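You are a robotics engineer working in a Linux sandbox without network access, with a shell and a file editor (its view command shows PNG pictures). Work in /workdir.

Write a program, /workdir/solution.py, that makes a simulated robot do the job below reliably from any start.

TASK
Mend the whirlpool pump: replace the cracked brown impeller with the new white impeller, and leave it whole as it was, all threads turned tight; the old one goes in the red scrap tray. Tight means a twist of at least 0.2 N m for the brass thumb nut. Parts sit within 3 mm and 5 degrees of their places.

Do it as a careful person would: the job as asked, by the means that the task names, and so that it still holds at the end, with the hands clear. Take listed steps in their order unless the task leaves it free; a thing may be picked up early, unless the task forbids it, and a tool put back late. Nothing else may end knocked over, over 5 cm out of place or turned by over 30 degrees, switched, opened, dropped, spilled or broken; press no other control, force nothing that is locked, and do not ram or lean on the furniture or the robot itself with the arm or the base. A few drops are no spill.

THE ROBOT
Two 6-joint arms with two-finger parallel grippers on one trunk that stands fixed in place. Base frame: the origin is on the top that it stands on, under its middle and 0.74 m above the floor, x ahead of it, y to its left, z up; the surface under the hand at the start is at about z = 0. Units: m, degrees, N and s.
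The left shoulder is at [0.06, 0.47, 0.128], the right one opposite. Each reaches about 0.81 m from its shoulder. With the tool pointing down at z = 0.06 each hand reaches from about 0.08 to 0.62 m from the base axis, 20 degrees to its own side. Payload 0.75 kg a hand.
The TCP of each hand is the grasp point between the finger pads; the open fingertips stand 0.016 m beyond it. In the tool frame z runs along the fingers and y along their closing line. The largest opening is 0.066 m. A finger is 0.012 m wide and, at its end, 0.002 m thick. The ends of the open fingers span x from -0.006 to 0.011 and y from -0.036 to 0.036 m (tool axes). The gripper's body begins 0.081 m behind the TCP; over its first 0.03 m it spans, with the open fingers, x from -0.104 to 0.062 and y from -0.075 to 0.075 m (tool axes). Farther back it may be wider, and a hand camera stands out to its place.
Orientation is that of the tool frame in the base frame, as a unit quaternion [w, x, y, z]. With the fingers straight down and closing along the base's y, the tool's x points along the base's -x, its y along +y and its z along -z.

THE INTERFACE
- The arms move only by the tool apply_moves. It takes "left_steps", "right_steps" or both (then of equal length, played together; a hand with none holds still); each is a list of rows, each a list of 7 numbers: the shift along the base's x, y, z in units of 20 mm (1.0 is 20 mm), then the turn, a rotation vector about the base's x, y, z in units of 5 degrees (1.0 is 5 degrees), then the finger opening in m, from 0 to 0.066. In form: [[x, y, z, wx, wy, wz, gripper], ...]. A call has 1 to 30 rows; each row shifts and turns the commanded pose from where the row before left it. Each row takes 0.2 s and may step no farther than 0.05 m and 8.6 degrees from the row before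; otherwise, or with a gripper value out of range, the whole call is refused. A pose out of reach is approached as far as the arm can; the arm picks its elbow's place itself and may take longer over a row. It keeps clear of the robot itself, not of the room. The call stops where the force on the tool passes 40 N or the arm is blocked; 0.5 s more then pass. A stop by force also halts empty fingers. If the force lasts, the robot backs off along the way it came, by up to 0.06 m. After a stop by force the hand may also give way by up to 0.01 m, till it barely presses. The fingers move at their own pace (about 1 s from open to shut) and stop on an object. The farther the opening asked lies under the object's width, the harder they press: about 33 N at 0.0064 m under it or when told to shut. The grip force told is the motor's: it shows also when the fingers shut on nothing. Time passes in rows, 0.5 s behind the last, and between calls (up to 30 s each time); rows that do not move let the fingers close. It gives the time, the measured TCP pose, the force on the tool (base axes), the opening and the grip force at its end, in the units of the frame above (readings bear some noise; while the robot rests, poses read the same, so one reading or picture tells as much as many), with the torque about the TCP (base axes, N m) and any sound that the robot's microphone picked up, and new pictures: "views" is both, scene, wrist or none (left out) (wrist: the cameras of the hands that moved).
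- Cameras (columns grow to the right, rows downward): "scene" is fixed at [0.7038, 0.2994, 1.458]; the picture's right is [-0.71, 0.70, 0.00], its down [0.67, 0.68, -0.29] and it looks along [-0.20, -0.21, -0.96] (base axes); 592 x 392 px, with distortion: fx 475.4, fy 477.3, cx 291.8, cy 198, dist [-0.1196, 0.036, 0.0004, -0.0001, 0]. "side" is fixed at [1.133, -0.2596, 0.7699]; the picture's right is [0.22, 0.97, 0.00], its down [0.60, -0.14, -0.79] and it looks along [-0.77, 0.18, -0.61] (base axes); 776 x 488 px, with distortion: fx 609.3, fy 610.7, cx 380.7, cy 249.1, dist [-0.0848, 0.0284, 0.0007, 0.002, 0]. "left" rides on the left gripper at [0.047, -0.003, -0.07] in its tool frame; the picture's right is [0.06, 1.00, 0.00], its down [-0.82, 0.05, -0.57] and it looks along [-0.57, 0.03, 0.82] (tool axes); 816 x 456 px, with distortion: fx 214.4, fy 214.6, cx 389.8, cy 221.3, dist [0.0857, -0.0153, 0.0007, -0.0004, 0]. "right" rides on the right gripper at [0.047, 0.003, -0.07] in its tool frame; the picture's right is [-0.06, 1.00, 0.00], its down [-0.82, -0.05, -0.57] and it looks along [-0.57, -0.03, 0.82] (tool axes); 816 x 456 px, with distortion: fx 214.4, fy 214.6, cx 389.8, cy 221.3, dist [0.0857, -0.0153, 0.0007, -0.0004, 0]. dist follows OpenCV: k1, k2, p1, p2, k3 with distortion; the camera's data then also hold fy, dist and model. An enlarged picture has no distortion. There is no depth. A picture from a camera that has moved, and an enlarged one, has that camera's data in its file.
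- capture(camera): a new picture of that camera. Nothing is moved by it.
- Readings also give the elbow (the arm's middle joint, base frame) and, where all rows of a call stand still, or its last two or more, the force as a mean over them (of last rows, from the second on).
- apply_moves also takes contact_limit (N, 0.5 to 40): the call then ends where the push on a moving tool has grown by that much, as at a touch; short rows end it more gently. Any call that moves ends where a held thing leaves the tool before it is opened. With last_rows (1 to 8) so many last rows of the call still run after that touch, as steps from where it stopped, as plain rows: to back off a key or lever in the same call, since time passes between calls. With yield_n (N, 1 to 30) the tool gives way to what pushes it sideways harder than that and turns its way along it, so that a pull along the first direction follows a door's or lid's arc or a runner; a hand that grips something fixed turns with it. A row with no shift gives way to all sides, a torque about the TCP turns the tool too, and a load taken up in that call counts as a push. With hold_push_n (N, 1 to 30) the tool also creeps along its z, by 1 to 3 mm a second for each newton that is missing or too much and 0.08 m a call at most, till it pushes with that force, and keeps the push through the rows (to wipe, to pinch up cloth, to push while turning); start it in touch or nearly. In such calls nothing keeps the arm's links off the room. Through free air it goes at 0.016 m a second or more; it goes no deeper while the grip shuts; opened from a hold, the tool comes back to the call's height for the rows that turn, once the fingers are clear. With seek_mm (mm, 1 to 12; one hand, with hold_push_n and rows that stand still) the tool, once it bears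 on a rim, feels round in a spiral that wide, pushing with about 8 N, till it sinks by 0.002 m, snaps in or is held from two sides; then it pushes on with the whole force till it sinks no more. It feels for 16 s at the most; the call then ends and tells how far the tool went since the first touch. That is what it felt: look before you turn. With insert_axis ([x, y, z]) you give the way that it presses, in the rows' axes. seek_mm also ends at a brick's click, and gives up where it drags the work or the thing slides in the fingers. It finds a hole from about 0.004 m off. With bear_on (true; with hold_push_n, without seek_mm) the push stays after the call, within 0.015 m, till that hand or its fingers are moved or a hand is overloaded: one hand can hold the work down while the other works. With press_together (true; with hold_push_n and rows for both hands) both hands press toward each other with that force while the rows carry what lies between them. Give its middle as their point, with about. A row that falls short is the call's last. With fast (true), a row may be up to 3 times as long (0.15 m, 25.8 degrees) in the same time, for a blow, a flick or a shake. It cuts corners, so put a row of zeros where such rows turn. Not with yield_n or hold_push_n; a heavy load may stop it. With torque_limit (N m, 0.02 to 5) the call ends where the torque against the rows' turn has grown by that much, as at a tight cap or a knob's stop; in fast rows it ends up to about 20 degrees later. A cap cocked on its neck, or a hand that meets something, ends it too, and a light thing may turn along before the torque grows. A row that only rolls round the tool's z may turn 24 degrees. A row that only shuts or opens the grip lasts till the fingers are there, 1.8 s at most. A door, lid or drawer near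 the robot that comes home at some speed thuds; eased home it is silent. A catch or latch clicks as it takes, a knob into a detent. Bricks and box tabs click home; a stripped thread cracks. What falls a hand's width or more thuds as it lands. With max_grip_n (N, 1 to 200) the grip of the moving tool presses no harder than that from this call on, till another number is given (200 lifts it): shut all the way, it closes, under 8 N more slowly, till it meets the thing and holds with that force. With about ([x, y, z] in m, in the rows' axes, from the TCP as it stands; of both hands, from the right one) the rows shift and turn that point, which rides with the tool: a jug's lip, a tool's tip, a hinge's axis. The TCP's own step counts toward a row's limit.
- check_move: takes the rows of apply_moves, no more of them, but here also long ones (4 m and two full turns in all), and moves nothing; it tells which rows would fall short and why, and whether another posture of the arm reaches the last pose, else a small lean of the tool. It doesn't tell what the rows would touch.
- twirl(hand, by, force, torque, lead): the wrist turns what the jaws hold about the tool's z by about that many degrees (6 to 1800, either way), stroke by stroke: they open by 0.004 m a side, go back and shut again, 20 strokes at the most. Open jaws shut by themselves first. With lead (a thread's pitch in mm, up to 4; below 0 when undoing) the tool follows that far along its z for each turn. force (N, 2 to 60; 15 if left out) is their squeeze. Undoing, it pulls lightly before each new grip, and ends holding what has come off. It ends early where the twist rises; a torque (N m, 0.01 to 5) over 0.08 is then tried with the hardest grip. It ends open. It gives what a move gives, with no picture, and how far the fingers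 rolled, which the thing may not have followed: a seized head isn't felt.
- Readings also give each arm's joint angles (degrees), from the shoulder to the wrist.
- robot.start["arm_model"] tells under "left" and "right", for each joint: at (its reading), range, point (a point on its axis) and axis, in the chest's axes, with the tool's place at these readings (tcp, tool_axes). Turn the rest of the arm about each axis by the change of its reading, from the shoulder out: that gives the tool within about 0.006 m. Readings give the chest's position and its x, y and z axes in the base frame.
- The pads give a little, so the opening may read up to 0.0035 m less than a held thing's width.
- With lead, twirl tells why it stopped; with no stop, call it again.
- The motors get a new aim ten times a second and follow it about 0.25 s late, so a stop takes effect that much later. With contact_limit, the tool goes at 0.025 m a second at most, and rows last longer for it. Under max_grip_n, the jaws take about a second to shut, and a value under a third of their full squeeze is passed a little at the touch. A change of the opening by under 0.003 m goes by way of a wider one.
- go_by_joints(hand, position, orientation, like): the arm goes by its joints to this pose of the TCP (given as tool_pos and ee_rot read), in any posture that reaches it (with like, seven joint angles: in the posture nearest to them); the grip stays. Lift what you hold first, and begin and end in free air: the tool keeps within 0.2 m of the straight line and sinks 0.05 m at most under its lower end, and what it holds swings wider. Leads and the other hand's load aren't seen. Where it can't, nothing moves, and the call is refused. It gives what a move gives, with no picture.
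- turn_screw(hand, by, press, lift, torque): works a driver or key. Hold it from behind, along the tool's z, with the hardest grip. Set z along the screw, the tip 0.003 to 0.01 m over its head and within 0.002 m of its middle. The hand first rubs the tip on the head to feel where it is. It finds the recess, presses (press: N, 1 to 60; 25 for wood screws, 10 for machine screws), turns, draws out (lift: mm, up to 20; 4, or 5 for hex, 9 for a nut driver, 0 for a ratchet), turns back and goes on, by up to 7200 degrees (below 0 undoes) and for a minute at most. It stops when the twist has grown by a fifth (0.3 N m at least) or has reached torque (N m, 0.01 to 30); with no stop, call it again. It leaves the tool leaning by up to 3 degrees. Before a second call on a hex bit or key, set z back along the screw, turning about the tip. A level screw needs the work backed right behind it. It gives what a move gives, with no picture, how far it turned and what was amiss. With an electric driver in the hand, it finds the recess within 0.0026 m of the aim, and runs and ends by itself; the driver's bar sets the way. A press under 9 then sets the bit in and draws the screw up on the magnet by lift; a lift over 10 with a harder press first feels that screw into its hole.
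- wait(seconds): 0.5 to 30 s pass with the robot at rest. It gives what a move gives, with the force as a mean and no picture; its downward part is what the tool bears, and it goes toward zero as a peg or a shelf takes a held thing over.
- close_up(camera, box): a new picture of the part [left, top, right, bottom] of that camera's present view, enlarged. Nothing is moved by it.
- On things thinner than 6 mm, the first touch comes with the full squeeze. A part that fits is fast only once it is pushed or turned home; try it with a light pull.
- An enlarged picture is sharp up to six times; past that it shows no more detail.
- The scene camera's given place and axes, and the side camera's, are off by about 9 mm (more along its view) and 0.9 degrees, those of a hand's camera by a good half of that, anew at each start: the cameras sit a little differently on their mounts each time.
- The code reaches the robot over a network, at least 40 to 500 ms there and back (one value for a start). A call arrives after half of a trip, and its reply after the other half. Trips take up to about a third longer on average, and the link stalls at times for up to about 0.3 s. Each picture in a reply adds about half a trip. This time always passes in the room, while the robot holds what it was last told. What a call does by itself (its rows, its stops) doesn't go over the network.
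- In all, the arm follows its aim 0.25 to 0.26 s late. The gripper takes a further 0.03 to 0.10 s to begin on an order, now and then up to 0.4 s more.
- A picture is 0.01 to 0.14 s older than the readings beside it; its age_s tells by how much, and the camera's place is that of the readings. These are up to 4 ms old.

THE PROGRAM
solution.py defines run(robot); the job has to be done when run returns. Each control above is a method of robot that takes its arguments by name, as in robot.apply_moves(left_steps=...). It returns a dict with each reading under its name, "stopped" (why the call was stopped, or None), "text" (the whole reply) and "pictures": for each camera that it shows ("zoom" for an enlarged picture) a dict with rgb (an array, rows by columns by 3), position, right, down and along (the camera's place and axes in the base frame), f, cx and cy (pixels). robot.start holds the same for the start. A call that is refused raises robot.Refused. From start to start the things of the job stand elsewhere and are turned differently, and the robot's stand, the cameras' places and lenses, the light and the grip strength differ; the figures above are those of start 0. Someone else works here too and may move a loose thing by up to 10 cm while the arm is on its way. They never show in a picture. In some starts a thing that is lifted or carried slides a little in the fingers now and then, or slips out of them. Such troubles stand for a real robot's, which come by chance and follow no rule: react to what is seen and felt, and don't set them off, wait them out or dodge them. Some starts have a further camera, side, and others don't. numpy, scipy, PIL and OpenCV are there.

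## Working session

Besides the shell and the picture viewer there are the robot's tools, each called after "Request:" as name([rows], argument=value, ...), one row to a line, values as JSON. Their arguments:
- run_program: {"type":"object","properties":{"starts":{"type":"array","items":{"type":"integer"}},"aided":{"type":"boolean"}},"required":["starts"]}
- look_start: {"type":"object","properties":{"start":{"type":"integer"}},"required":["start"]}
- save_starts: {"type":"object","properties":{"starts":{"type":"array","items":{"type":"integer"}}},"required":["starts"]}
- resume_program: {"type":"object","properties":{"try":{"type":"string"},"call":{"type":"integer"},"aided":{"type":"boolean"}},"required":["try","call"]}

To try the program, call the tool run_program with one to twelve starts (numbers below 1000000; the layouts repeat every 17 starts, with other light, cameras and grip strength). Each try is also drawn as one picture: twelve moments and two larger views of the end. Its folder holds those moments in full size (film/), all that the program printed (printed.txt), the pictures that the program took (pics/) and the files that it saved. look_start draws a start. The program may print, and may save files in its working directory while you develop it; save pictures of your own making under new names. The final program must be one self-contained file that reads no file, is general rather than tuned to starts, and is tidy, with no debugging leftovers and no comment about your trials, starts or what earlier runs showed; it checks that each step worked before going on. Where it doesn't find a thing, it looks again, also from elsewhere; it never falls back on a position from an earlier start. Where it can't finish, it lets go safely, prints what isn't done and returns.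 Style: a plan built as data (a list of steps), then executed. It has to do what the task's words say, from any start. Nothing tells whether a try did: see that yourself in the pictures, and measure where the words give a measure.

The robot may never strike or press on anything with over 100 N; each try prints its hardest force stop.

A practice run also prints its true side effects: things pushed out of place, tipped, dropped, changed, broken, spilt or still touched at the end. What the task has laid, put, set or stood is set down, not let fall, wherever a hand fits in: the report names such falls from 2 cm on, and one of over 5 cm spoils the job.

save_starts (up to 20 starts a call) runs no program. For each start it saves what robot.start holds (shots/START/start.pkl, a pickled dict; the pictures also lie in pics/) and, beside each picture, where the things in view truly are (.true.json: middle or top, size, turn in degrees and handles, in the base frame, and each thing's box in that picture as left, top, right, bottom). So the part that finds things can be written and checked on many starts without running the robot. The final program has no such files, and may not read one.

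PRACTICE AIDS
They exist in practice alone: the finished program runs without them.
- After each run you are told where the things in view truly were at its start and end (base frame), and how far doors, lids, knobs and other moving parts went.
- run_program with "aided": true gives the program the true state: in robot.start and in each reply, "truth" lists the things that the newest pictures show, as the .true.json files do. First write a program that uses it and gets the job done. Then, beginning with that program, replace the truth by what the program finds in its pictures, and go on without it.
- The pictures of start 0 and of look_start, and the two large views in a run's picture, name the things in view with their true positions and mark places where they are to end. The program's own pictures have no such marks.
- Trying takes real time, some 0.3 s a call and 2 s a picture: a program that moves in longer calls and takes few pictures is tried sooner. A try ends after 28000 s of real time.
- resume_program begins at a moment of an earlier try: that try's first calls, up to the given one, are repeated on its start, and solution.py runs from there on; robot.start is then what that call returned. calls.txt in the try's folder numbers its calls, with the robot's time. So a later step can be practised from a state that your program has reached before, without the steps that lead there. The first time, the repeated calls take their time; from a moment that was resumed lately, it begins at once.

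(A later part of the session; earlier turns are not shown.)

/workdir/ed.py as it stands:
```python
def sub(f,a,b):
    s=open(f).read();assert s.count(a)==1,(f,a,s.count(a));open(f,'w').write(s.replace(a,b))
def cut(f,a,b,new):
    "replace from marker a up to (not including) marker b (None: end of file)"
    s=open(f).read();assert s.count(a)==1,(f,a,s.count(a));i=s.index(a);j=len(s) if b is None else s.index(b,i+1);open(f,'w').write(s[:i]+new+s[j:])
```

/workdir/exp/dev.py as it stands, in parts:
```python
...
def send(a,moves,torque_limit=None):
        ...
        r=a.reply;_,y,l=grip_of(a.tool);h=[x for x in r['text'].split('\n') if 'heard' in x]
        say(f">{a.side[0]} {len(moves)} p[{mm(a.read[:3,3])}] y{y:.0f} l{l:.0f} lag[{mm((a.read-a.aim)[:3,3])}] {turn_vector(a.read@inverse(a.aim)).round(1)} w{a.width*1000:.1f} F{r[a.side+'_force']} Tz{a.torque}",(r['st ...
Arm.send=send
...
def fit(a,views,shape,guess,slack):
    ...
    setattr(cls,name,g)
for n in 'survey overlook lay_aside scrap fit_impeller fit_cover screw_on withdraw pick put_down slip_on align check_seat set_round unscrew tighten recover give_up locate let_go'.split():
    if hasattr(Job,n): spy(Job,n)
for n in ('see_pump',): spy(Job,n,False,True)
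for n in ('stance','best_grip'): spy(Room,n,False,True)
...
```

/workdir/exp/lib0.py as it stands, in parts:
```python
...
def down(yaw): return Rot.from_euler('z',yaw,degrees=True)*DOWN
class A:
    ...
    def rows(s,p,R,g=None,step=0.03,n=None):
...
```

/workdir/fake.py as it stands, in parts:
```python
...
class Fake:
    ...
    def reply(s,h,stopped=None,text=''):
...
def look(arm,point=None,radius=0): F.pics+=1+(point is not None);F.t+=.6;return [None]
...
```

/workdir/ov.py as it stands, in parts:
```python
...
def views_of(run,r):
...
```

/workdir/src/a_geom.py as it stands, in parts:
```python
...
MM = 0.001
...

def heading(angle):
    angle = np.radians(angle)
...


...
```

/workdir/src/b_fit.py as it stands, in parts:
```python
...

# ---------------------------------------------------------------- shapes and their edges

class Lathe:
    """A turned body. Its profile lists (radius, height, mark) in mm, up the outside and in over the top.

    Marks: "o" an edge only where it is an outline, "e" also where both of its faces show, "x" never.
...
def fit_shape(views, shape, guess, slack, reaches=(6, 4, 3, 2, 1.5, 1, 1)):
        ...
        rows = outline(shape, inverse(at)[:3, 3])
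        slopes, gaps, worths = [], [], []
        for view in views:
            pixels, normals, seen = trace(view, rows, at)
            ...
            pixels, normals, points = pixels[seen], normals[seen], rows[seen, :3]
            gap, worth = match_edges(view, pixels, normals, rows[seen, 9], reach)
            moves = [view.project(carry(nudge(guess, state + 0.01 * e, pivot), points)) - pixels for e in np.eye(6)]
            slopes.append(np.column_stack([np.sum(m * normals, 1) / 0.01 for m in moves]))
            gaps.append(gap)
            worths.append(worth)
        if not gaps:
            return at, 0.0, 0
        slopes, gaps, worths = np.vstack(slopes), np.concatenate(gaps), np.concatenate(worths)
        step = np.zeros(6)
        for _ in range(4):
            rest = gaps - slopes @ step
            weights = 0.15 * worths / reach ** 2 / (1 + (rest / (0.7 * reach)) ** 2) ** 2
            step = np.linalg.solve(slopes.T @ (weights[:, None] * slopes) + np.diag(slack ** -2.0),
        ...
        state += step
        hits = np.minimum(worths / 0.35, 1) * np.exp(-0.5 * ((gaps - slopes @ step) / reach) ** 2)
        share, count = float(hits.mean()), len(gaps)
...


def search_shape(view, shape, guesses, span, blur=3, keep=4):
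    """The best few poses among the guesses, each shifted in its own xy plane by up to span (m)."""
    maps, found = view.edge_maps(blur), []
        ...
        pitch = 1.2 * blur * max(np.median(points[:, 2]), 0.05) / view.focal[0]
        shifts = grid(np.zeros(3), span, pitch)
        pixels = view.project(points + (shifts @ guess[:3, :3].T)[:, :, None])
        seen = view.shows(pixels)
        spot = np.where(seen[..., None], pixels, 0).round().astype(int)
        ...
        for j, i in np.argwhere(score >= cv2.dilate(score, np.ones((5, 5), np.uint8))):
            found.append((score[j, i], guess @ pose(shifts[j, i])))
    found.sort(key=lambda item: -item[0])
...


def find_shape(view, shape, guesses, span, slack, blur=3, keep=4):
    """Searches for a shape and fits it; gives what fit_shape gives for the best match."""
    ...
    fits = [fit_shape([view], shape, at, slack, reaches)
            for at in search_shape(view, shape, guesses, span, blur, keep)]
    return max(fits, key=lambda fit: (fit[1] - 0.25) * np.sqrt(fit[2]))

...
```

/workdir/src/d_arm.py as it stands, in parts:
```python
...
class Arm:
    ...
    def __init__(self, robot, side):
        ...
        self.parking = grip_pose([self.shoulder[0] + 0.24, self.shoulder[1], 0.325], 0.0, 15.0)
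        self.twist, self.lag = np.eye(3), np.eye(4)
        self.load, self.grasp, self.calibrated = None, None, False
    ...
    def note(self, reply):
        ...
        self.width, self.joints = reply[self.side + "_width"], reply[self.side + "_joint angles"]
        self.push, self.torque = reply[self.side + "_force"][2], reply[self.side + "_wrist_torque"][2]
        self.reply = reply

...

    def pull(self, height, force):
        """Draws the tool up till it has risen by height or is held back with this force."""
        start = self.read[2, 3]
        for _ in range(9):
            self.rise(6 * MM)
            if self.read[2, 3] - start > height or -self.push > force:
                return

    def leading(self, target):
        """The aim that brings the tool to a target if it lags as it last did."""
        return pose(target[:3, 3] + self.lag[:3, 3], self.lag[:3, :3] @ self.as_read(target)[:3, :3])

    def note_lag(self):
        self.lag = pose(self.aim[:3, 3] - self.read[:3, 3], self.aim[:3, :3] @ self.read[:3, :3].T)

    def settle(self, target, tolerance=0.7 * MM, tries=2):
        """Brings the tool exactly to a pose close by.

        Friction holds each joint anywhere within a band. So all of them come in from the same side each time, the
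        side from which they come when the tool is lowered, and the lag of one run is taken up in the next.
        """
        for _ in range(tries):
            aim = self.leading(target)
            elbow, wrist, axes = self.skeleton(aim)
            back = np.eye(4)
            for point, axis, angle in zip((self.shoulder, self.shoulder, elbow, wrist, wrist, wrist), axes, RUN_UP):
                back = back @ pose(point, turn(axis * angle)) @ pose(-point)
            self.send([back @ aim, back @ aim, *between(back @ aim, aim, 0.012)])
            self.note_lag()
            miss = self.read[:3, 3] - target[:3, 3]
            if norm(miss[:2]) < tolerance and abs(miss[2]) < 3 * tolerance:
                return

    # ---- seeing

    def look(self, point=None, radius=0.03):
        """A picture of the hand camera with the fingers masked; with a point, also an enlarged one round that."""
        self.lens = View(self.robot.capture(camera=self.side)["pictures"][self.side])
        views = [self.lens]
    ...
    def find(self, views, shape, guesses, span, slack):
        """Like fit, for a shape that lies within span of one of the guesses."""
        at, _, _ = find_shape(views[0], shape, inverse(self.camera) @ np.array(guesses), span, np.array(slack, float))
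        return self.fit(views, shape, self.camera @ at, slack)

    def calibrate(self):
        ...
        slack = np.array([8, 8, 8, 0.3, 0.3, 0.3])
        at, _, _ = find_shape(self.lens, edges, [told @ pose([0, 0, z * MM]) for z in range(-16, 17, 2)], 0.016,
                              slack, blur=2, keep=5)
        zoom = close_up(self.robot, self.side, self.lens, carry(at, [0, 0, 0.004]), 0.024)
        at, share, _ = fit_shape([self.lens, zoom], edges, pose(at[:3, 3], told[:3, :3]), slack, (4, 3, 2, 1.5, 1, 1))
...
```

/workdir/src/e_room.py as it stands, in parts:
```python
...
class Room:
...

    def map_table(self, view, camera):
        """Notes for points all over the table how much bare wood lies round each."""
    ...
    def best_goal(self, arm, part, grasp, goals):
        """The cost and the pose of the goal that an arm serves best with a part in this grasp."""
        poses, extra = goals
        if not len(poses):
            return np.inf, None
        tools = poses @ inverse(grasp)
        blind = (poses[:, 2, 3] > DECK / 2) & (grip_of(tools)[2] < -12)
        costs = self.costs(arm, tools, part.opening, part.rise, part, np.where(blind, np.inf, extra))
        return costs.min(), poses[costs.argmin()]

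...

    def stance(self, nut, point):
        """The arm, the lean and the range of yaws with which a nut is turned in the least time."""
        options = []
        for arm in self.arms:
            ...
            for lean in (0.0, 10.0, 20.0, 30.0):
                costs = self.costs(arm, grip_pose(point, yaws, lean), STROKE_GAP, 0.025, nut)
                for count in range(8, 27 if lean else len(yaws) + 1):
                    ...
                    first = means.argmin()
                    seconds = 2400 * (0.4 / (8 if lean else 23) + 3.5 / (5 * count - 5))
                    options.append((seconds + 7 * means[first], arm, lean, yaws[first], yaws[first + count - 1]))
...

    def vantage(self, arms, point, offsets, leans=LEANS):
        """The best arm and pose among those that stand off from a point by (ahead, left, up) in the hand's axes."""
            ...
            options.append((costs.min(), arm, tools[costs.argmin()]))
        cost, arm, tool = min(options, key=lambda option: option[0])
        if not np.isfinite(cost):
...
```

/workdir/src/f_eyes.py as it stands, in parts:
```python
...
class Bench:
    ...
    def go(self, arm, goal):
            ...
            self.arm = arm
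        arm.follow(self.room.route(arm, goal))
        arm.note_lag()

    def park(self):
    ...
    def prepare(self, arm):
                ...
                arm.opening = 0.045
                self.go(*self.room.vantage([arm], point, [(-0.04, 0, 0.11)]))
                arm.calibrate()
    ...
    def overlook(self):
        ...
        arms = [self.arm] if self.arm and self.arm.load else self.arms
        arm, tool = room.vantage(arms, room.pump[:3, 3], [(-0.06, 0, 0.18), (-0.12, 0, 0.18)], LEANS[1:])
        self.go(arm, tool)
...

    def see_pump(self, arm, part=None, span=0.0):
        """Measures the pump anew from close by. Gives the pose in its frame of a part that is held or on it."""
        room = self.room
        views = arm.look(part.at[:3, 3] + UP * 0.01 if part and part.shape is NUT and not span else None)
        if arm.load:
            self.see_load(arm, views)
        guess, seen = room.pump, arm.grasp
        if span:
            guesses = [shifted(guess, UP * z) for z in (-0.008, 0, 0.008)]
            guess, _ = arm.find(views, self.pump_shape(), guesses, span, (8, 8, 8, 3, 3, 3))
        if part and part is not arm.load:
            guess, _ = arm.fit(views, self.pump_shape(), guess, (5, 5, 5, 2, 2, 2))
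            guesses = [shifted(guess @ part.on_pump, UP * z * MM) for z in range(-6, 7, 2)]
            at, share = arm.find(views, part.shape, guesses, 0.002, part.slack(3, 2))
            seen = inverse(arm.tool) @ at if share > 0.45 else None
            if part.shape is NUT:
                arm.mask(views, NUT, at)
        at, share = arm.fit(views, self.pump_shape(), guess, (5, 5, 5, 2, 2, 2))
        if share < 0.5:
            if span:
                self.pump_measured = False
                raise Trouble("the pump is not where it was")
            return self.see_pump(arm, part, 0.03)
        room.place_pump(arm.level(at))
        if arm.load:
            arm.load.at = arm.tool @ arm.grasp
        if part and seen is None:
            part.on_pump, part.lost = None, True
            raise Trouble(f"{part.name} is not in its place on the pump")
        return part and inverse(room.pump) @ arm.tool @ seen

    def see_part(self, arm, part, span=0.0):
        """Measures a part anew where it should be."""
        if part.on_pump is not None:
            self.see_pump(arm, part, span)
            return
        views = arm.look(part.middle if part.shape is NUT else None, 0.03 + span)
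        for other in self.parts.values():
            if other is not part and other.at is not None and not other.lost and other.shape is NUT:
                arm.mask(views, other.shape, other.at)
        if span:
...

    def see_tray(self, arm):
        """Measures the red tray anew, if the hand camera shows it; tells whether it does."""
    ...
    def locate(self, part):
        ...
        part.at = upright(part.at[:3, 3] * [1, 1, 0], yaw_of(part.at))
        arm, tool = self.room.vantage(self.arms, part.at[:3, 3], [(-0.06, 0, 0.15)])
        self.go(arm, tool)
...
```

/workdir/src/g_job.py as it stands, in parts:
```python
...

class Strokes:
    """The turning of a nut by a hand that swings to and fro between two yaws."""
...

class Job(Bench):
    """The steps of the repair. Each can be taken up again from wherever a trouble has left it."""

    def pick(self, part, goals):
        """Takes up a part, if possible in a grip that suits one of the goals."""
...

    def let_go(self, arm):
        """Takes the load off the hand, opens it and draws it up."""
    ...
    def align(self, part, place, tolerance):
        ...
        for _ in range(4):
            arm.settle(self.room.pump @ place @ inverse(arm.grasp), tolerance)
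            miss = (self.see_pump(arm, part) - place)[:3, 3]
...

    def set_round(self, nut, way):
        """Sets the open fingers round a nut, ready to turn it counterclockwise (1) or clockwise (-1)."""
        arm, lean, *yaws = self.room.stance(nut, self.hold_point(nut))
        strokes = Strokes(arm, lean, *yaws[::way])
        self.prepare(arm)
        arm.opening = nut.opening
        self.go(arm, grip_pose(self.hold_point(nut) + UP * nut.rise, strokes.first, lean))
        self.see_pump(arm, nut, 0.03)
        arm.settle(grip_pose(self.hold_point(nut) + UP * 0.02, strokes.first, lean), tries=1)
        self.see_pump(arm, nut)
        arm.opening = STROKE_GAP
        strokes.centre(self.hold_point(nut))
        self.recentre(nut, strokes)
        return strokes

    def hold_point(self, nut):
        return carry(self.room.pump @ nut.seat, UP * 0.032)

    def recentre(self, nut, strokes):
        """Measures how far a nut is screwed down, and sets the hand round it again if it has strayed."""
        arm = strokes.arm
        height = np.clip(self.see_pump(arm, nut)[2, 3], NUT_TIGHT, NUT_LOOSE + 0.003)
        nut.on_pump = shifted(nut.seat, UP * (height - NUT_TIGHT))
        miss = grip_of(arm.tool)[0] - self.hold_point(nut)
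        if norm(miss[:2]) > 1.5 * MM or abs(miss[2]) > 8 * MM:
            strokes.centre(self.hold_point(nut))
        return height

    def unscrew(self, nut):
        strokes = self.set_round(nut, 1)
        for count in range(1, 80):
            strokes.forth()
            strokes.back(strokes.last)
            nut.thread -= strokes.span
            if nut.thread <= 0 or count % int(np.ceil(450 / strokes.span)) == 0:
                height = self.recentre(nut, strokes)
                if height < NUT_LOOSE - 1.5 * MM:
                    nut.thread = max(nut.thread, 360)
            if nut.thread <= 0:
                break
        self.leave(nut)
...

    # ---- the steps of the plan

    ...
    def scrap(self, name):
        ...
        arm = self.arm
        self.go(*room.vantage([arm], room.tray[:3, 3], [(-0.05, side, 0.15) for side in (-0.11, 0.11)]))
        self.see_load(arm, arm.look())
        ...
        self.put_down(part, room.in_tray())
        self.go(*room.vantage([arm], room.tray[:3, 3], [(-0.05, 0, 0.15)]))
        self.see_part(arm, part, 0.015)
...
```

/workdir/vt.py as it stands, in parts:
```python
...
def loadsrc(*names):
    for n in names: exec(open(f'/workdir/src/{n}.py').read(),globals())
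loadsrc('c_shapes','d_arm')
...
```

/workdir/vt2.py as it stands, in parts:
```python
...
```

```bash
cd /workdir && cp -r src bak/src3 && python3 - <<'E'
from ed import *
A,B,C,D,E,F,G,H=[f'src/{n}.py' for n in 'a_geom b_fit c_shapes d_arm e_room f_eyes g_job h_plan'.split()]
sub(A,'''def heading(angle):''','''def offset(to, start):
    """The shift and the turn (degrees) from one pose to another, as six numbers in the base's axes."""
    return np.concatenate([to[:3, 3] - start[:3, 3], turn_vector(to @ inverse(start))])


def displaced(at, by):
    """The reverse of offset."""
    return pose(at[:3, 3] + by[:3], turn(by[3:]) @ at[:3, :3])


def heading(angle):''')
# ---- fitting
sub(B,'''        slopes, gaps, worths = [], [], []
''','''        slopes, gaps, worths, widths = [], [], [], []
''')
sub(B,'''            gap, worth = match_edges(view, pixels, normals, rows[seen, 9], reach)
''','''            width = max(reach, FORM_ERROR * view.focal[0] / np.median(carry(at, points)[:, 2]))
            gap, worth = match_edges(view, pixels, normals, rows[seen, 9], width)
''')
sub(B,'''            worths.append(worth)
''','''            worths.append(worth)
            widths.append(np.full(len(gap), width))
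''')
sub(B,'''        slopes, gaps, worths = np.vstack(slopes), np.concatenate(gaps), np.concatenate(worths)
''','''        slopes, gaps, worths, widths = map(np.concatenate, (slopes, gaps, worths, widths))
''')
sub(B,"0.15 * worths / reach ** 2 / (1 + (rest / (0.7 * reach)) ** 2) ** 2","0.15 * worths / widths ** 2 / (1 + (rest / (0.7 * widths)) ** 2) ** 2")
sub(B,"((gaps - slopes @ step) / reach) ** 2)","((gaps - slopes @ step) / widths) ** 2)")
sub(B,'''# ---------------------------------------------------------------- shapes and their edges
''','''# ---------------------------------------------------------------- shapes and their edges

FORM_ERROR = 0.3 * MM

''')
sub(B,'''def search_shape(view, shape, guesses, span, blur=3, keep=4):
    """The best few poses among the guesses, each shifted in its own xy plane by up to span (m)."""''','''def search_shape(view, shape, guesses, plane, span, blur, keep):
    """The best few poses among the guesses, each shifted by up to span (m) along the x and y axes of plane."""''')
sub(B,'''        shifts = grid(np.zeros(3), span, pitch)
        pixels = view.project(points + (shifts @ guess[:3, :3].T)[:, :, None])
''','''        shifts = grid(np.zeros(3), span, pitch) @ plane[:3, :3].T
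        pixels = view.project(points + shifts[:, :, None])
''')
sub(B,"guess @ pose(shifts[j, i])))","shifted(guess, shifts[j, i])))")
sub(B,"def find_shape(view, shape, guesses, span, slack,","def find_shape(view, shape, guesses, plane, span, slack,")
sub(B,"search_shape(view, shape, guesses, span, blur, keep)]","search_shape(view, shape, guesses, plane, span, blur, keep)]")
# ---- arm
sub(D,'''        at, _, _ = find_shape(views[0], shape, inverse(self.camera) @ np.array(guesses), span, np.array(slack, float))
''','''        base = inverse(self.camera)
        at, _, _ = find_shape(views[0], shape, base @ np.array(guesses), base, span, np.array(slack, float))
''')
sub(D,'''        at, _, _ = find_shape(self.lens, edges, [told @ pose([0, 0, z * MM]) for z in range(-16, 17, 2)], 0.016,
                              slack, blur=2, keep=5)
''','''        guesses = [told @ pose([0, 0, z * MM]) for z in range(-16, 17, 2)]
        at, _, _ = find_shape(self.lens, edges, guesses, told, 0.016, slack, blur=2, keep=5)
''')
sub(D,"self.twist, self.lag = np.eye(3), np.eye(4)","self.twist, self.lag = np.eye(3), np.zeros(6)")
sub(D,'''        self.push, self.torque = reply[self.side + "_force"][2], reply[self.side + "_wrist_torque"][2]
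''','''        self.push = reply[self.side + "_force"][2]
        self.torque = -np.dot(reply[self.side + "_wrist_torque"], self.read[:3, 2])
''')
cut(D,"    def pull(self, height, force):","    # ---- seeing",'''    def pull(self, height, force):
        """Draws the tool up by height, unless it is held back with this force; tells whether it got there."""
        start = self.read[2, 3]
        for _ in range(9):
            self.rise(6 * MM)
            if -self.push > force or self.read[2, 3] - start > height:
                break
        return -self.push <= force

    def leading(self, target):
        """The aim that brings the tool to a target if it lags as it does when it is lowered."""
        return displaced(self.as_read(target), self.lag)

    def note_lag(self, weight=1.0):
        self.lag += weight * (offset(self.aim, self.read) - self.lag)

    def settle(self, target, tolerance=MM, tries=2):
        """Brings the tool exactly to a pose close by.

        Friction holds each joint anywhere within a band. So all of them ease in from the same side each time, the
        side from which they come when the tool is lowered, and the lag of one run is taken up in the next.
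        """
        for _ in range(tries):
            aim = self.leading(target)
            elbow, wrist, axes = self.skeleton(aim)
            points, moves = (self.shoulder, self.shoulder, elbow, wrist, wrist, wrist), []
            for share in (1, 1, 0.6, 0.33, 0.16, 0.06, 0):
                back = np.eye(4)
                for point, axis, angle in zip(points, axes, RUN_UP):
                    back = back @ pose(point, turn(axis * angle * share)) @ pose(-point)
                moves.append(back @ aim)
            self.send(moves)
            miss = self.read[:3, 3] - target[:3, 3]
            self.note_lag(1.0 if norm(miss) > 2.5 * MM else 0.6)
            if norm(miss[:2]) < tolerance and abs(miss[2]) < 3 * MM:
                return

''')
# ---- room
sub(E,'''        blind = (poses[:, 2, 3] > DECK / 2) & (grip_of(tools)[2] < -12)
        costs = self.costs(arm, tools, part.opening, part.rise, part, np.where(blind, np.inf, extra))
''','''        if poses[0, 2, 3] > DECK / 2:
            _, yaws, leans = grip_of(tools)
            outward = np.sum(heading(yaws) * (poses - self.pump)[:, :3, 3], 1) / norm(STUDS[0][:3, 3])
            extra = np.where(leans < -12, np.inf, extra + 3 * excess(outward) ** 2)
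        costs = self.costs(arm, tools, part.opening, part.rise, part, extra)
''')
sub(E,'''        """The cost and the pose of the goal that an arm serves best with a part in this grasp."""''','''        """The cost and the pose of the goal that an arm serves best with a part in this grasp.

        On the pump, the hand camera has to see enough of it: it must not look back, and better not outward.
        """''')
cut(E,"    def vantage(self","        cost, arm, tool = min(options",'''    def vantage(self, arms, point, places):
        """The best arm and pose among those that bring a point to one of these places in the tool's frame."""
        options = []
        for arm in arms:
            tools = grip_pose(np.zeros(3), (bearing(point - arm.shoulder) + SPINS)[:, None], LEANS).reshape(-1, 4, 4)
            tools[:, :3, 3] = point
            tools = np.concatenate([tools @ pose(-np.array(place)) for place in places])
            costs = self.costs(arm, tools, OPEN)
            options.append((costs.min(), arm, tools[costs.argmin()]))
''')
# ---- eyes
sub(F,'''        arm.follow(self.room.route(arm, goal))
        arm.note_lag()
''','''        arm.follow(self.room.route(arm, goal))
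''')
sub(F,"[(-0.04, 0, 0.11)]","[(-0.04, 0, 0.117)]")
sub(F,"room.vantage(arms, room.pump[:3, 3], [(-0.06, 0, 0.18), (-0.12, 0, 0.18)], LEANS[1:])","room.vantage(arms, room.pump[:3, 3], [(0, 0, 0.2)])")
cut(F,"    def see_pump(self","    def see_tray(self",'''    def see_pump(self, arm, part=None, span=0.0):
        """Measures the pump anew from close by. Gives the pose in its frame of a part that is held or on it."""
        room = self.room
        views = arm.look(part.at[:3, 3] + UP * 0.01 if part and part.shape is NUT and not span else None)
        if arm.load:
            self.see_load(arm, views)
        if span:
            guesses = [room.pump @ upright(UP * z * MM, yaw) for z in (-12, -4, 4, 12) for yaw in (-5, 0, 5)]
            at, share = arm.find(views, self.pump_shape(), guesses, span, (8, 8, 8, 3, 3, 3))
        else:
            at, share = arm.fit(views, self.pump_shape(), room.pump, (4, 4, 2, 1.5, 1.5, 1.5))
        if share < 0.5:
            if span:
                self.pump_measured = False
                raise Trouble("the pump is not where it was")
            return self.see_pump(arm, part, 0.03)
        seen = arm.load and inverse(at) @ arm.tool @ arm.grasp
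        if part and part is not arm.load:
            guesses = [shifted(at @ part.on_pump, UP * z * MM) for z in range(-6, 7, 2)]
            seen, share = arm.find(views, part.shape, guesses, 0.002, part.slack(3, 2))
            seen = inverse(at) @ seen
        room.place_pump(arm.level(at))
        if arm.load:
            arm.load.at = arm.tool @ arm.grasp
        if share < 0.5:
            part.on_pump, part.lost = None, True
            raise Trouble(f"{part.name} is not in its place on the pump")
        if part and part.on_pump is not None:
            room.place_part(part, room.pump @ pose([*part.on_pump[:2, 3], seen[2, 3]]), False)
        return seen

    def see_part(self, arm, part, span=0.0):
        """Measures a part anew where it should be."""
        views = arm.look(part.middle if part.shape is NUT else None, 0.03 + span)
        for other in self.parts.values():
            if other is not part and other.at is not None and not other.lost and other.shape is NUT:
                arm.mask(views, other.shape, other.at)
        if span:
            yaws = range(-30, 30, 10) if part.period == 60 else (-6, 0, 6) if part.period else (0,)
            guesses = [shifted(part.at, UP * z) @ upright((0, 0, 0), yaw) for z in (-0.006, 0, 0.006) for yaw in yaws]
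            at, share = arm.find(views, part.shape, guesses, span, part.slack(6, 3))
        else:
            at, share = arm.fit(views, part.shape, part.at, part.slack(3, 2))
        if share > 0.5:
            self.room.place_part(part, at)
        elif not span:
            self.see_part(arm, part, 0.02)
        elif part.on_pump is not None:
            self.see_pump(arm, part, 0.03)
        else:
            part.lost = True
            raise Trouble(f"{part.name} is not where it should be")

''')
sub(F,'''        if part and part.on_pump is not None:
            room.place_part(part, room.pump @ pose([*part.on_pump[:2, 3], seen[2, 3]]), False)
''','''        if part and part.on_pump is not None and part.shape is NUT:
            room.place_part(part, shifted(part.at, UP * (seen - part.on_pump)[2, 3]))
''')
sub(F,"[(-0.06, 0, 0.15)]","[(0.01, 0, 0.16)]")
sub(E,'''    def map_table(self''','''    def place_part(self, part, at):
        """Notes where a part was seen. One on the pump tells where that is, and a nut how high it is screwed."""
        if part.on_pump is None:
            part.at = at
            return
        shift = carry(at, UP * part.pinch) - part.middle
        if part.shape is NUT:
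            height = np.clip(part.on_pump[2, 3] + shift[2], NUT_TIGHT, NUT_LOOSE + MM)
            shift[2] -= height - part.on_pump[2, 3]
            part.on_pump = shifted(part.seat, UP * (height - NUT_TIGHT))
        self.place_pump(shifted(self.pump, shift))

    def map_table(self''')
# ---- handling
cut(G,"class Strokes:","class Job(Bench):",'''TIGHT, TIGHT_ENOUGH = 0.38, 0.27
HOVER = 0.028
FEELING = [(0, 0), (0, 0), (0.9, 0), (-0.9, 0), (0, 0.9), (0, -0.9), (1.8, 0), (-1.8, 0)]


class Strokes:
    """The turning of a nut by a hand that swings to and fro between two yaws.

    An upright hand only rolls its wrist. A leaning one needs the whole arm for it, and strays by an amount that
    is measured beforehand at some of the yaws.
    """

    def __init__(self, arm, lean, first, last):
        self.arm, self.lean, self.first, self.last = arm, lean, first, last
        self.span, self.start = abs(last - first), None
        self.strays = np.zeros((5, 6))

    def aim(self, yaw):
        if not self.lean:
            return self.start @ upright((0, 0, 0), self.first - yaw)
        point = self.start[:3, 3] + PADS * self.start[:3, 2]
        swung = pose(point, turn(UP * (yaw - self.first))) @ pose(-point) @ self.start
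        share, marks = abs(yaw - self.first) / self.span, np.linspace(0, 1, len(self.strays))
        return displaced(swung, -np.array([np.interp(share, marks, column) for column in self.strays.T]))

    def sweep(self, start, end, pace=23.0):
        count = max(1, int(np.ceil(abs(end - start) / (7.0 if self.lean else pace))))
        return np.array([self.aim(yaw) for yaw in np.linspace(start, end, count + 1)])

    def forth(self, press=0.0, pace=23.0, torque_limit=None):
        """Grips and turns, pressing down by so much; tells whether the torque limit ended the stroke."""
        aims = shifted(self.sweep(self.first, self.last, pace), -UP * press)
        ended = self.arm.send([SHUT, *aims] if press else [SHUT, *aims[1:]], torque_limit)
        if self.arm.width < 0.018:
            raise Trouble("the fingers have no nut between them")
        if press and not ended:
            self.arm.send([self.aim(self.last)])
        return ended

    def back(self, yaw):
        """Opens and swings back: upright round the nut, leaning over it."""
        arm, aims = self.arm, self.sweep(yaw, self.first)
        if self.lean:
            arm.send([STROKE_GAP, *shifted(aims, UP * HOVER), *arm.run_up(aims[-1] @ pose(), HOVER)])
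        else:
            arm.send([STROKE_GAP, *aims[1:]])

    def draw_tight(self, free):
        """Turns on in small steps from where a stroke was ended. Gives the yaw reached and the torque gained."""
        arm = self.arm
        yaw = self.first + wrap(grip_of(arm.tool)[1] - (self.first + self.last) / 2) - self.span / 2
        arm.reset(arm.in_reach(self.aim(yaw)))
        for _ in range(10):
            if yaw < self.last - 3 or arm.torque - free > TIGHT:
                break
            yaw -= 2
            arm.send([self.aim(yaw)])
        return yaw, arm.torque - free


''')
sub(G,"*arm.run_up(aims[-1] @ pose(), HOVER)])","*arm.run_up(shifted(self.start, UP * HOVER)),\n                      *between(shifted(self.start, UP * HOVER), self.start, 0.01)])")
cut(D,"    def settle(self","    # ---- seeing",'''    def run_up(self, aim):
        """The moves that end at an aim with each joint eased in from the same side as always.

        Friction holds each joint anywhere within a band, so the tool's place depends on where it comes from. The
        sides are those from which the joints come when the tool is lowered.
        """
        elbow, wrist, axes = self.skeleton(aim)
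        points, moves = (self.shoulder, self.shoulder, elbow, wrist, wrist, wrist), []
        for share in (1, 1, 0.6, 0.33, 0.16, 0.06, 0):
            back = np.eye(4)
            for point, axis, angle in zip(points, axes, RUN_UP):
                back = back @ pose(point, turn(axis * angle * share)) @ pose(-point)
            moves.append(back @ aim)
        return moves

    def settle(self, target, tolerance=MM, tries=2):
        """Brings the tool exactly to a pose close by: the lag of one run is taken up in the next."""
        for _ in range(tries):
            self.send(self.run_up(self.leading(target)))
            miss = self.read[:3, 3] - target[:3, 3]
            self.note_lag(1.0 if norm(miss) > 2.5 * MM else 0.6)
            if norm(miss[:2]) < tolerance and abs(miss[2]) < 3 * MM:
                return

''')
cut(G,"    def pick(self","    def let_go(self",'''    def approach(self, arm, part, yaw, lean):
        """Brings the open hand over a part and measures it; tells whether it is about where it was thought to be."""
        self.prepare(arm)
        planned, arm.opening = part.at, part.opening
        self.go(arm, grip_pose(part.middle + UP * part.rise, yaw, lean))
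        if part.on_pump is None:
            self.see_part(arm, part, 0.03)
        else:
            self.see_pump(arm, part, 0.03)
        return norm((part.at - planned)[:2, 3]) < 0.025

    def hover(self, arm, part, yaw, lean):
        """Holds the fingertips just above a part, exactly over it."""
        for _ in range(4):
            arm.settle(grip_pose(part.middle + UP * (part.rise - 0.018), yaw, lean))
            self.see_part(arm, part)
            if norm((grip_of(arm.tool)[0] - part.middle)[:2]) < 1.5 * MM:
                return

    def straddle(self, arm, part, yaw, lean):
        """Sets the open fingers round a part, coming straight down."""
        for _ in range(3):
            self.hover(arm, part, yaw, lean)
            arm.rise((part.middle - grip_of(arm.tool)[0])[2])
            self.see_part(arm, part)
            if norm((grip_of(arm.tool)[0] - part.middle)[:2]) < 3 * MM:
                return
            arm.rise(part.rise)
        raise Trouble(f"the fingers do not get round {part.name}")

    def pick(self, part, goals):
        """Takes up a part, if possible in a grip that suits one of the goals."""
        room = self.room
        for _ in range(3):
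            if part.lost:
                self.locate(part)
            grip = room.best_grip(part, goals, self.arm) or room.best_grip(part, room.spots(part), self.arm)
            if grip is None:
                raise Trouble(f"no arm can take {part.name}")
            arm, yaw, lean = grip
            if self.approach(arm, part, yaw, lean):
                break
        self.straddle(arm, part, yaw, lean)
        arm.send([SHUT])
        if abs(arm.width - part.width) > 0.005:
            raise Trouble(f"the fingers did not close on {part.name}")
        gripped, mounted, part.on_pump = arm.aim, part.on_pump, None
        arm.load, arm.grasp = part, inverse(arm.tool) @ part.at
        if mounted is not None:
            rest = NUT_LOOSE if part.shape is NUT else part.seat[2, 3]
            if not arm.pull(0.009, 24) or self.see_pump(arm, part)[2, 3] < rest + 2.5 * MM:
                arm.send(between(arm.aim, gripped, 0.01))
                part.on_pump, part.thread = mounted, 500
                self.let_go(arm)
                raise Trouble(f"{part.name} does not come off")
        arm.rise(part.rise - (0.015 if mounted is not None else 0))

''')
sub(G,"            arm.settle(self.room.pump @ place @ inverse(arm.grasp), tolerance)","            arm.settle(self.room.pump @ place @ inverse(arm.grasp), tolerance, 4)")
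cut(G,"    def set_round(self","    # ---- the steps of the plan",'''    def set_round(self, nut, way):
        """Sets the open fingers round a nut, ready to turn it counterclockwise (1) or clockwise (-1)."""
        for _ in range(3):
            arm, lean, *yaws = self.room.stance(nut)
            strokes = Strokes(arm, lean, *yaws[::way])
            if self.approach(arm, nut, strokes.first, lean):
                break
        if lean:
            self.rehearse(nut, strokes)
        self.straddle(arm, nut, strokes.first, lean)
        strokes.start = arm.aim
        return strokes

    def rehearse(self, nut, strokes):
        """Swings a leaning hand once over the nut, and measures how it strays from it."""
        arm, lean = strokes.arm, strokes.lean
        self.hover(arm, nut, strokes.first, lean)
        strokes.start, yaws, strays = arm.aim, np.linspace(strokes.first, strokes.last, len(strokes.strays)), []
        for before, yaw in zip([None, *yaws], yaws):
            if before is not None:
                arm.send(strokes.sweep(before, yaw)[1:])
                self.see_part(arm, nut, 0.008)
            strays.append(offset(arm.tool, grip_pose(nut.middle, yaw, lean)))
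        arm.send(strokes.sweep(strokes.last, strokes.first)[1:])
        strokes.strays = np.array(strays) - strays[0]
        self.see_part(arm, nut, 0.008)

    def recentre(self, nut, strokes):
        """Measures how high a nut is screwed, and brings the hand back to its middle."""
        self.see_part(strokes.arm, nut, 0.006)
        miss = grip_of(strokes.arm.tool)[0] - nut.middle
        strokes.start = shifted(strokes.start, -np.clip(miss * [0.7, 0.7, 0.5], -3 * MM, 3 * MM))
        if not strokes.lean:
            strokes.arm.send([strokes.start])
        return nut.on_pump[2, 3]

    def unscrew(self, nut):
        strokes = self.set_round(nut, 1)
        for count in range(80):
            strokes.forth()
            strokes.back(strokes.last)
            nut.thread -= strokes.span
            if nut.thread <= 0 or count % int(np.ceil(300 / strokes.span)) == 0:
                if self.recentre(nut, strokes) < NUT_LOOSE - 2 * MM:
                    nut.thread = max(nut.thread, 360)
            if nut.thread <= 0:
                break
        self.leave(nut)

    def tighten(self, nut):
        strokes = self.set_round(nut, -1)
        arm, height, free = strokes.arm, nut.on_pump[2, 3], [0.05]
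        for count in range(int(5000 / strokes.span)):
            yaw, torque = strokes.last, 0.0
            if strokes.forth(3 * MM * (height > NUT_LOOSE - MM), 23 if height > NUT_TIGHT + 2.5 * MM else 12, 0.15):
                yaw, torque = strokes.draw_tight(np.median(free))
            else:
                free.append(arm.torque)
            strokes.back(yaw)
            if torque > TIGHT_ENOUGH:
                break
            if count % int(np.ceil(300 / strokes.span)) == 0:
                height = self.recentre(nut, strokes)
        self.leave(nut)
        height = self.see_pump(arm, nut, 0.008)[2, 3]
        if torque <= TIGHT_ENOUGH or height > NUT_TIGHT + 2.5 * MM:
            nut.thread = 400 + (NUT_LOOSE - height) / MM * 400
            raise Trouble(f"{nut.name} does not screw down")

    def leave(self, nut):
        self.arm.opening = nut.opening
        self.arm.rise(nut.rise)

''')
sub(E,"    def stance(self, nut, point):","    def stance(self, nut):")
sub(E,'''turned in the least time."""
        options = []''','''turned in the least time."""
        options, point = [], carry(self.pump @ nut.seat, UP * (nut.pinch + 3 * MM))''')
sub(E,"STROKE_GAP, 0.025, nut)","STROKE_GAP, 0.03, nut)")
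sub(E,"seconds = 2400 * (0.4 / (8 if lean else 23) + 3.5 / (5 * count - 5))","seconds = 2400 * (0.4 / (7 if lean else 23) + (6 if lean else 3.5) / (5 * count - 5))")
sub(G,"[(-0.05, side, 0.15) for side in (-0.11, 0.11)]","[(0.02, side, 0.18) for side in (-0.13, 0.13)]")
sub(G,"[(-0.05, 0, 0.15)]","[(0.01, 0, 0.16)]")
sub('exp/dev.py',"Tz{a.torque}","T{a.torque:.2f}")
sub('exp/dev.py',"pick put_down","pick rehearse put_down")
sub('exp/dev.py',"for n in ('see_pump',):","for n in ('see_pump','recentre'):")
E
cat > t19.py <<'E'
# refit recorded pump/nut fits with the present fitting code
from ov import *
for run in sys.argv[1:]:
    R=pickle.load(open(rundir(run)+'/rec.pkl','rb'));out={}
    for i,r in enumerate(R):
        if len(r['views'])<2 or i%3==1: continue
        vs=views_of(run,r);at,sh,n=fit_shape(vs,unplain(r['shape']),inverse(r['camera'])@r['guess'],np.array(r['slack'],float));at=r['camera']@at
        out.setdefault(r['tag'][:3],[]).append((r['share'],sh,*((at-r['at'])[:3,3]/MM)))
    for k,v in out.items():
        v=np.array(v);print(run,k,len(v),'old',np.percentile(v[:,0],[0,10,50]),'new',np.percentile(v[:,1],[0,10,50]),'d',v[:,2:].mean(0),v[:,2:].std(0))
E
export OMP_NUM_THREADS=1; python3 t19.py 018_start0 018_start6 & python3 t19.py 018_start14 018_start5; wait
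```

```text
018_start0 pum 56 old [0.293 0.439 0.634] new [0.376 0.468 0.697] d [0.029 0.008 0.014] [0.091 0.08  0.12 ]
018_start0 nut 44 old [0.609 0.673 0.716] new [0.742 0.803 0.838] d [ 0.022 -0.001 -0.075] [0.083 0.072 0.114]
018_start6 pum 14 old [0.472 0.544 0.775] new [0.562 0.646 0.791] d [-0.001 -0.004 -0.005] [0.03  0.043 0.031]
018_start6 nut 9 old [0.302 0.396 0.666] new [0.42  0.422 0.814] d [-0.043  0.046 -0.051] [0.057 0.082 0.09 ]
018_start14 pum 37 old [0.478 0.539 0.623] new [0.504 0.591 0.7  ] d [ 0.007  0.022 -0.022] [0.056 0.085 0.107]
018_start14 nut 21 old [0.645 0.672 0.698] new [0.752 0.817 0.832] d [-0.022  0.031 -0.013] [0.062 0.067 0.113]
018_start5 pum 41 old [0.193 0.416 0.628] new [0.248 0.492 0.695] d [-0.027 -0.002  0.034] [0.054 0.181 0.173]
018_start5 nut 23 old [0.505 0.635 0.718] new [0.505 0.75  0.849] d [ 0.046 -0.045 -0.06 ] [0.15  0.19  0.247]
```

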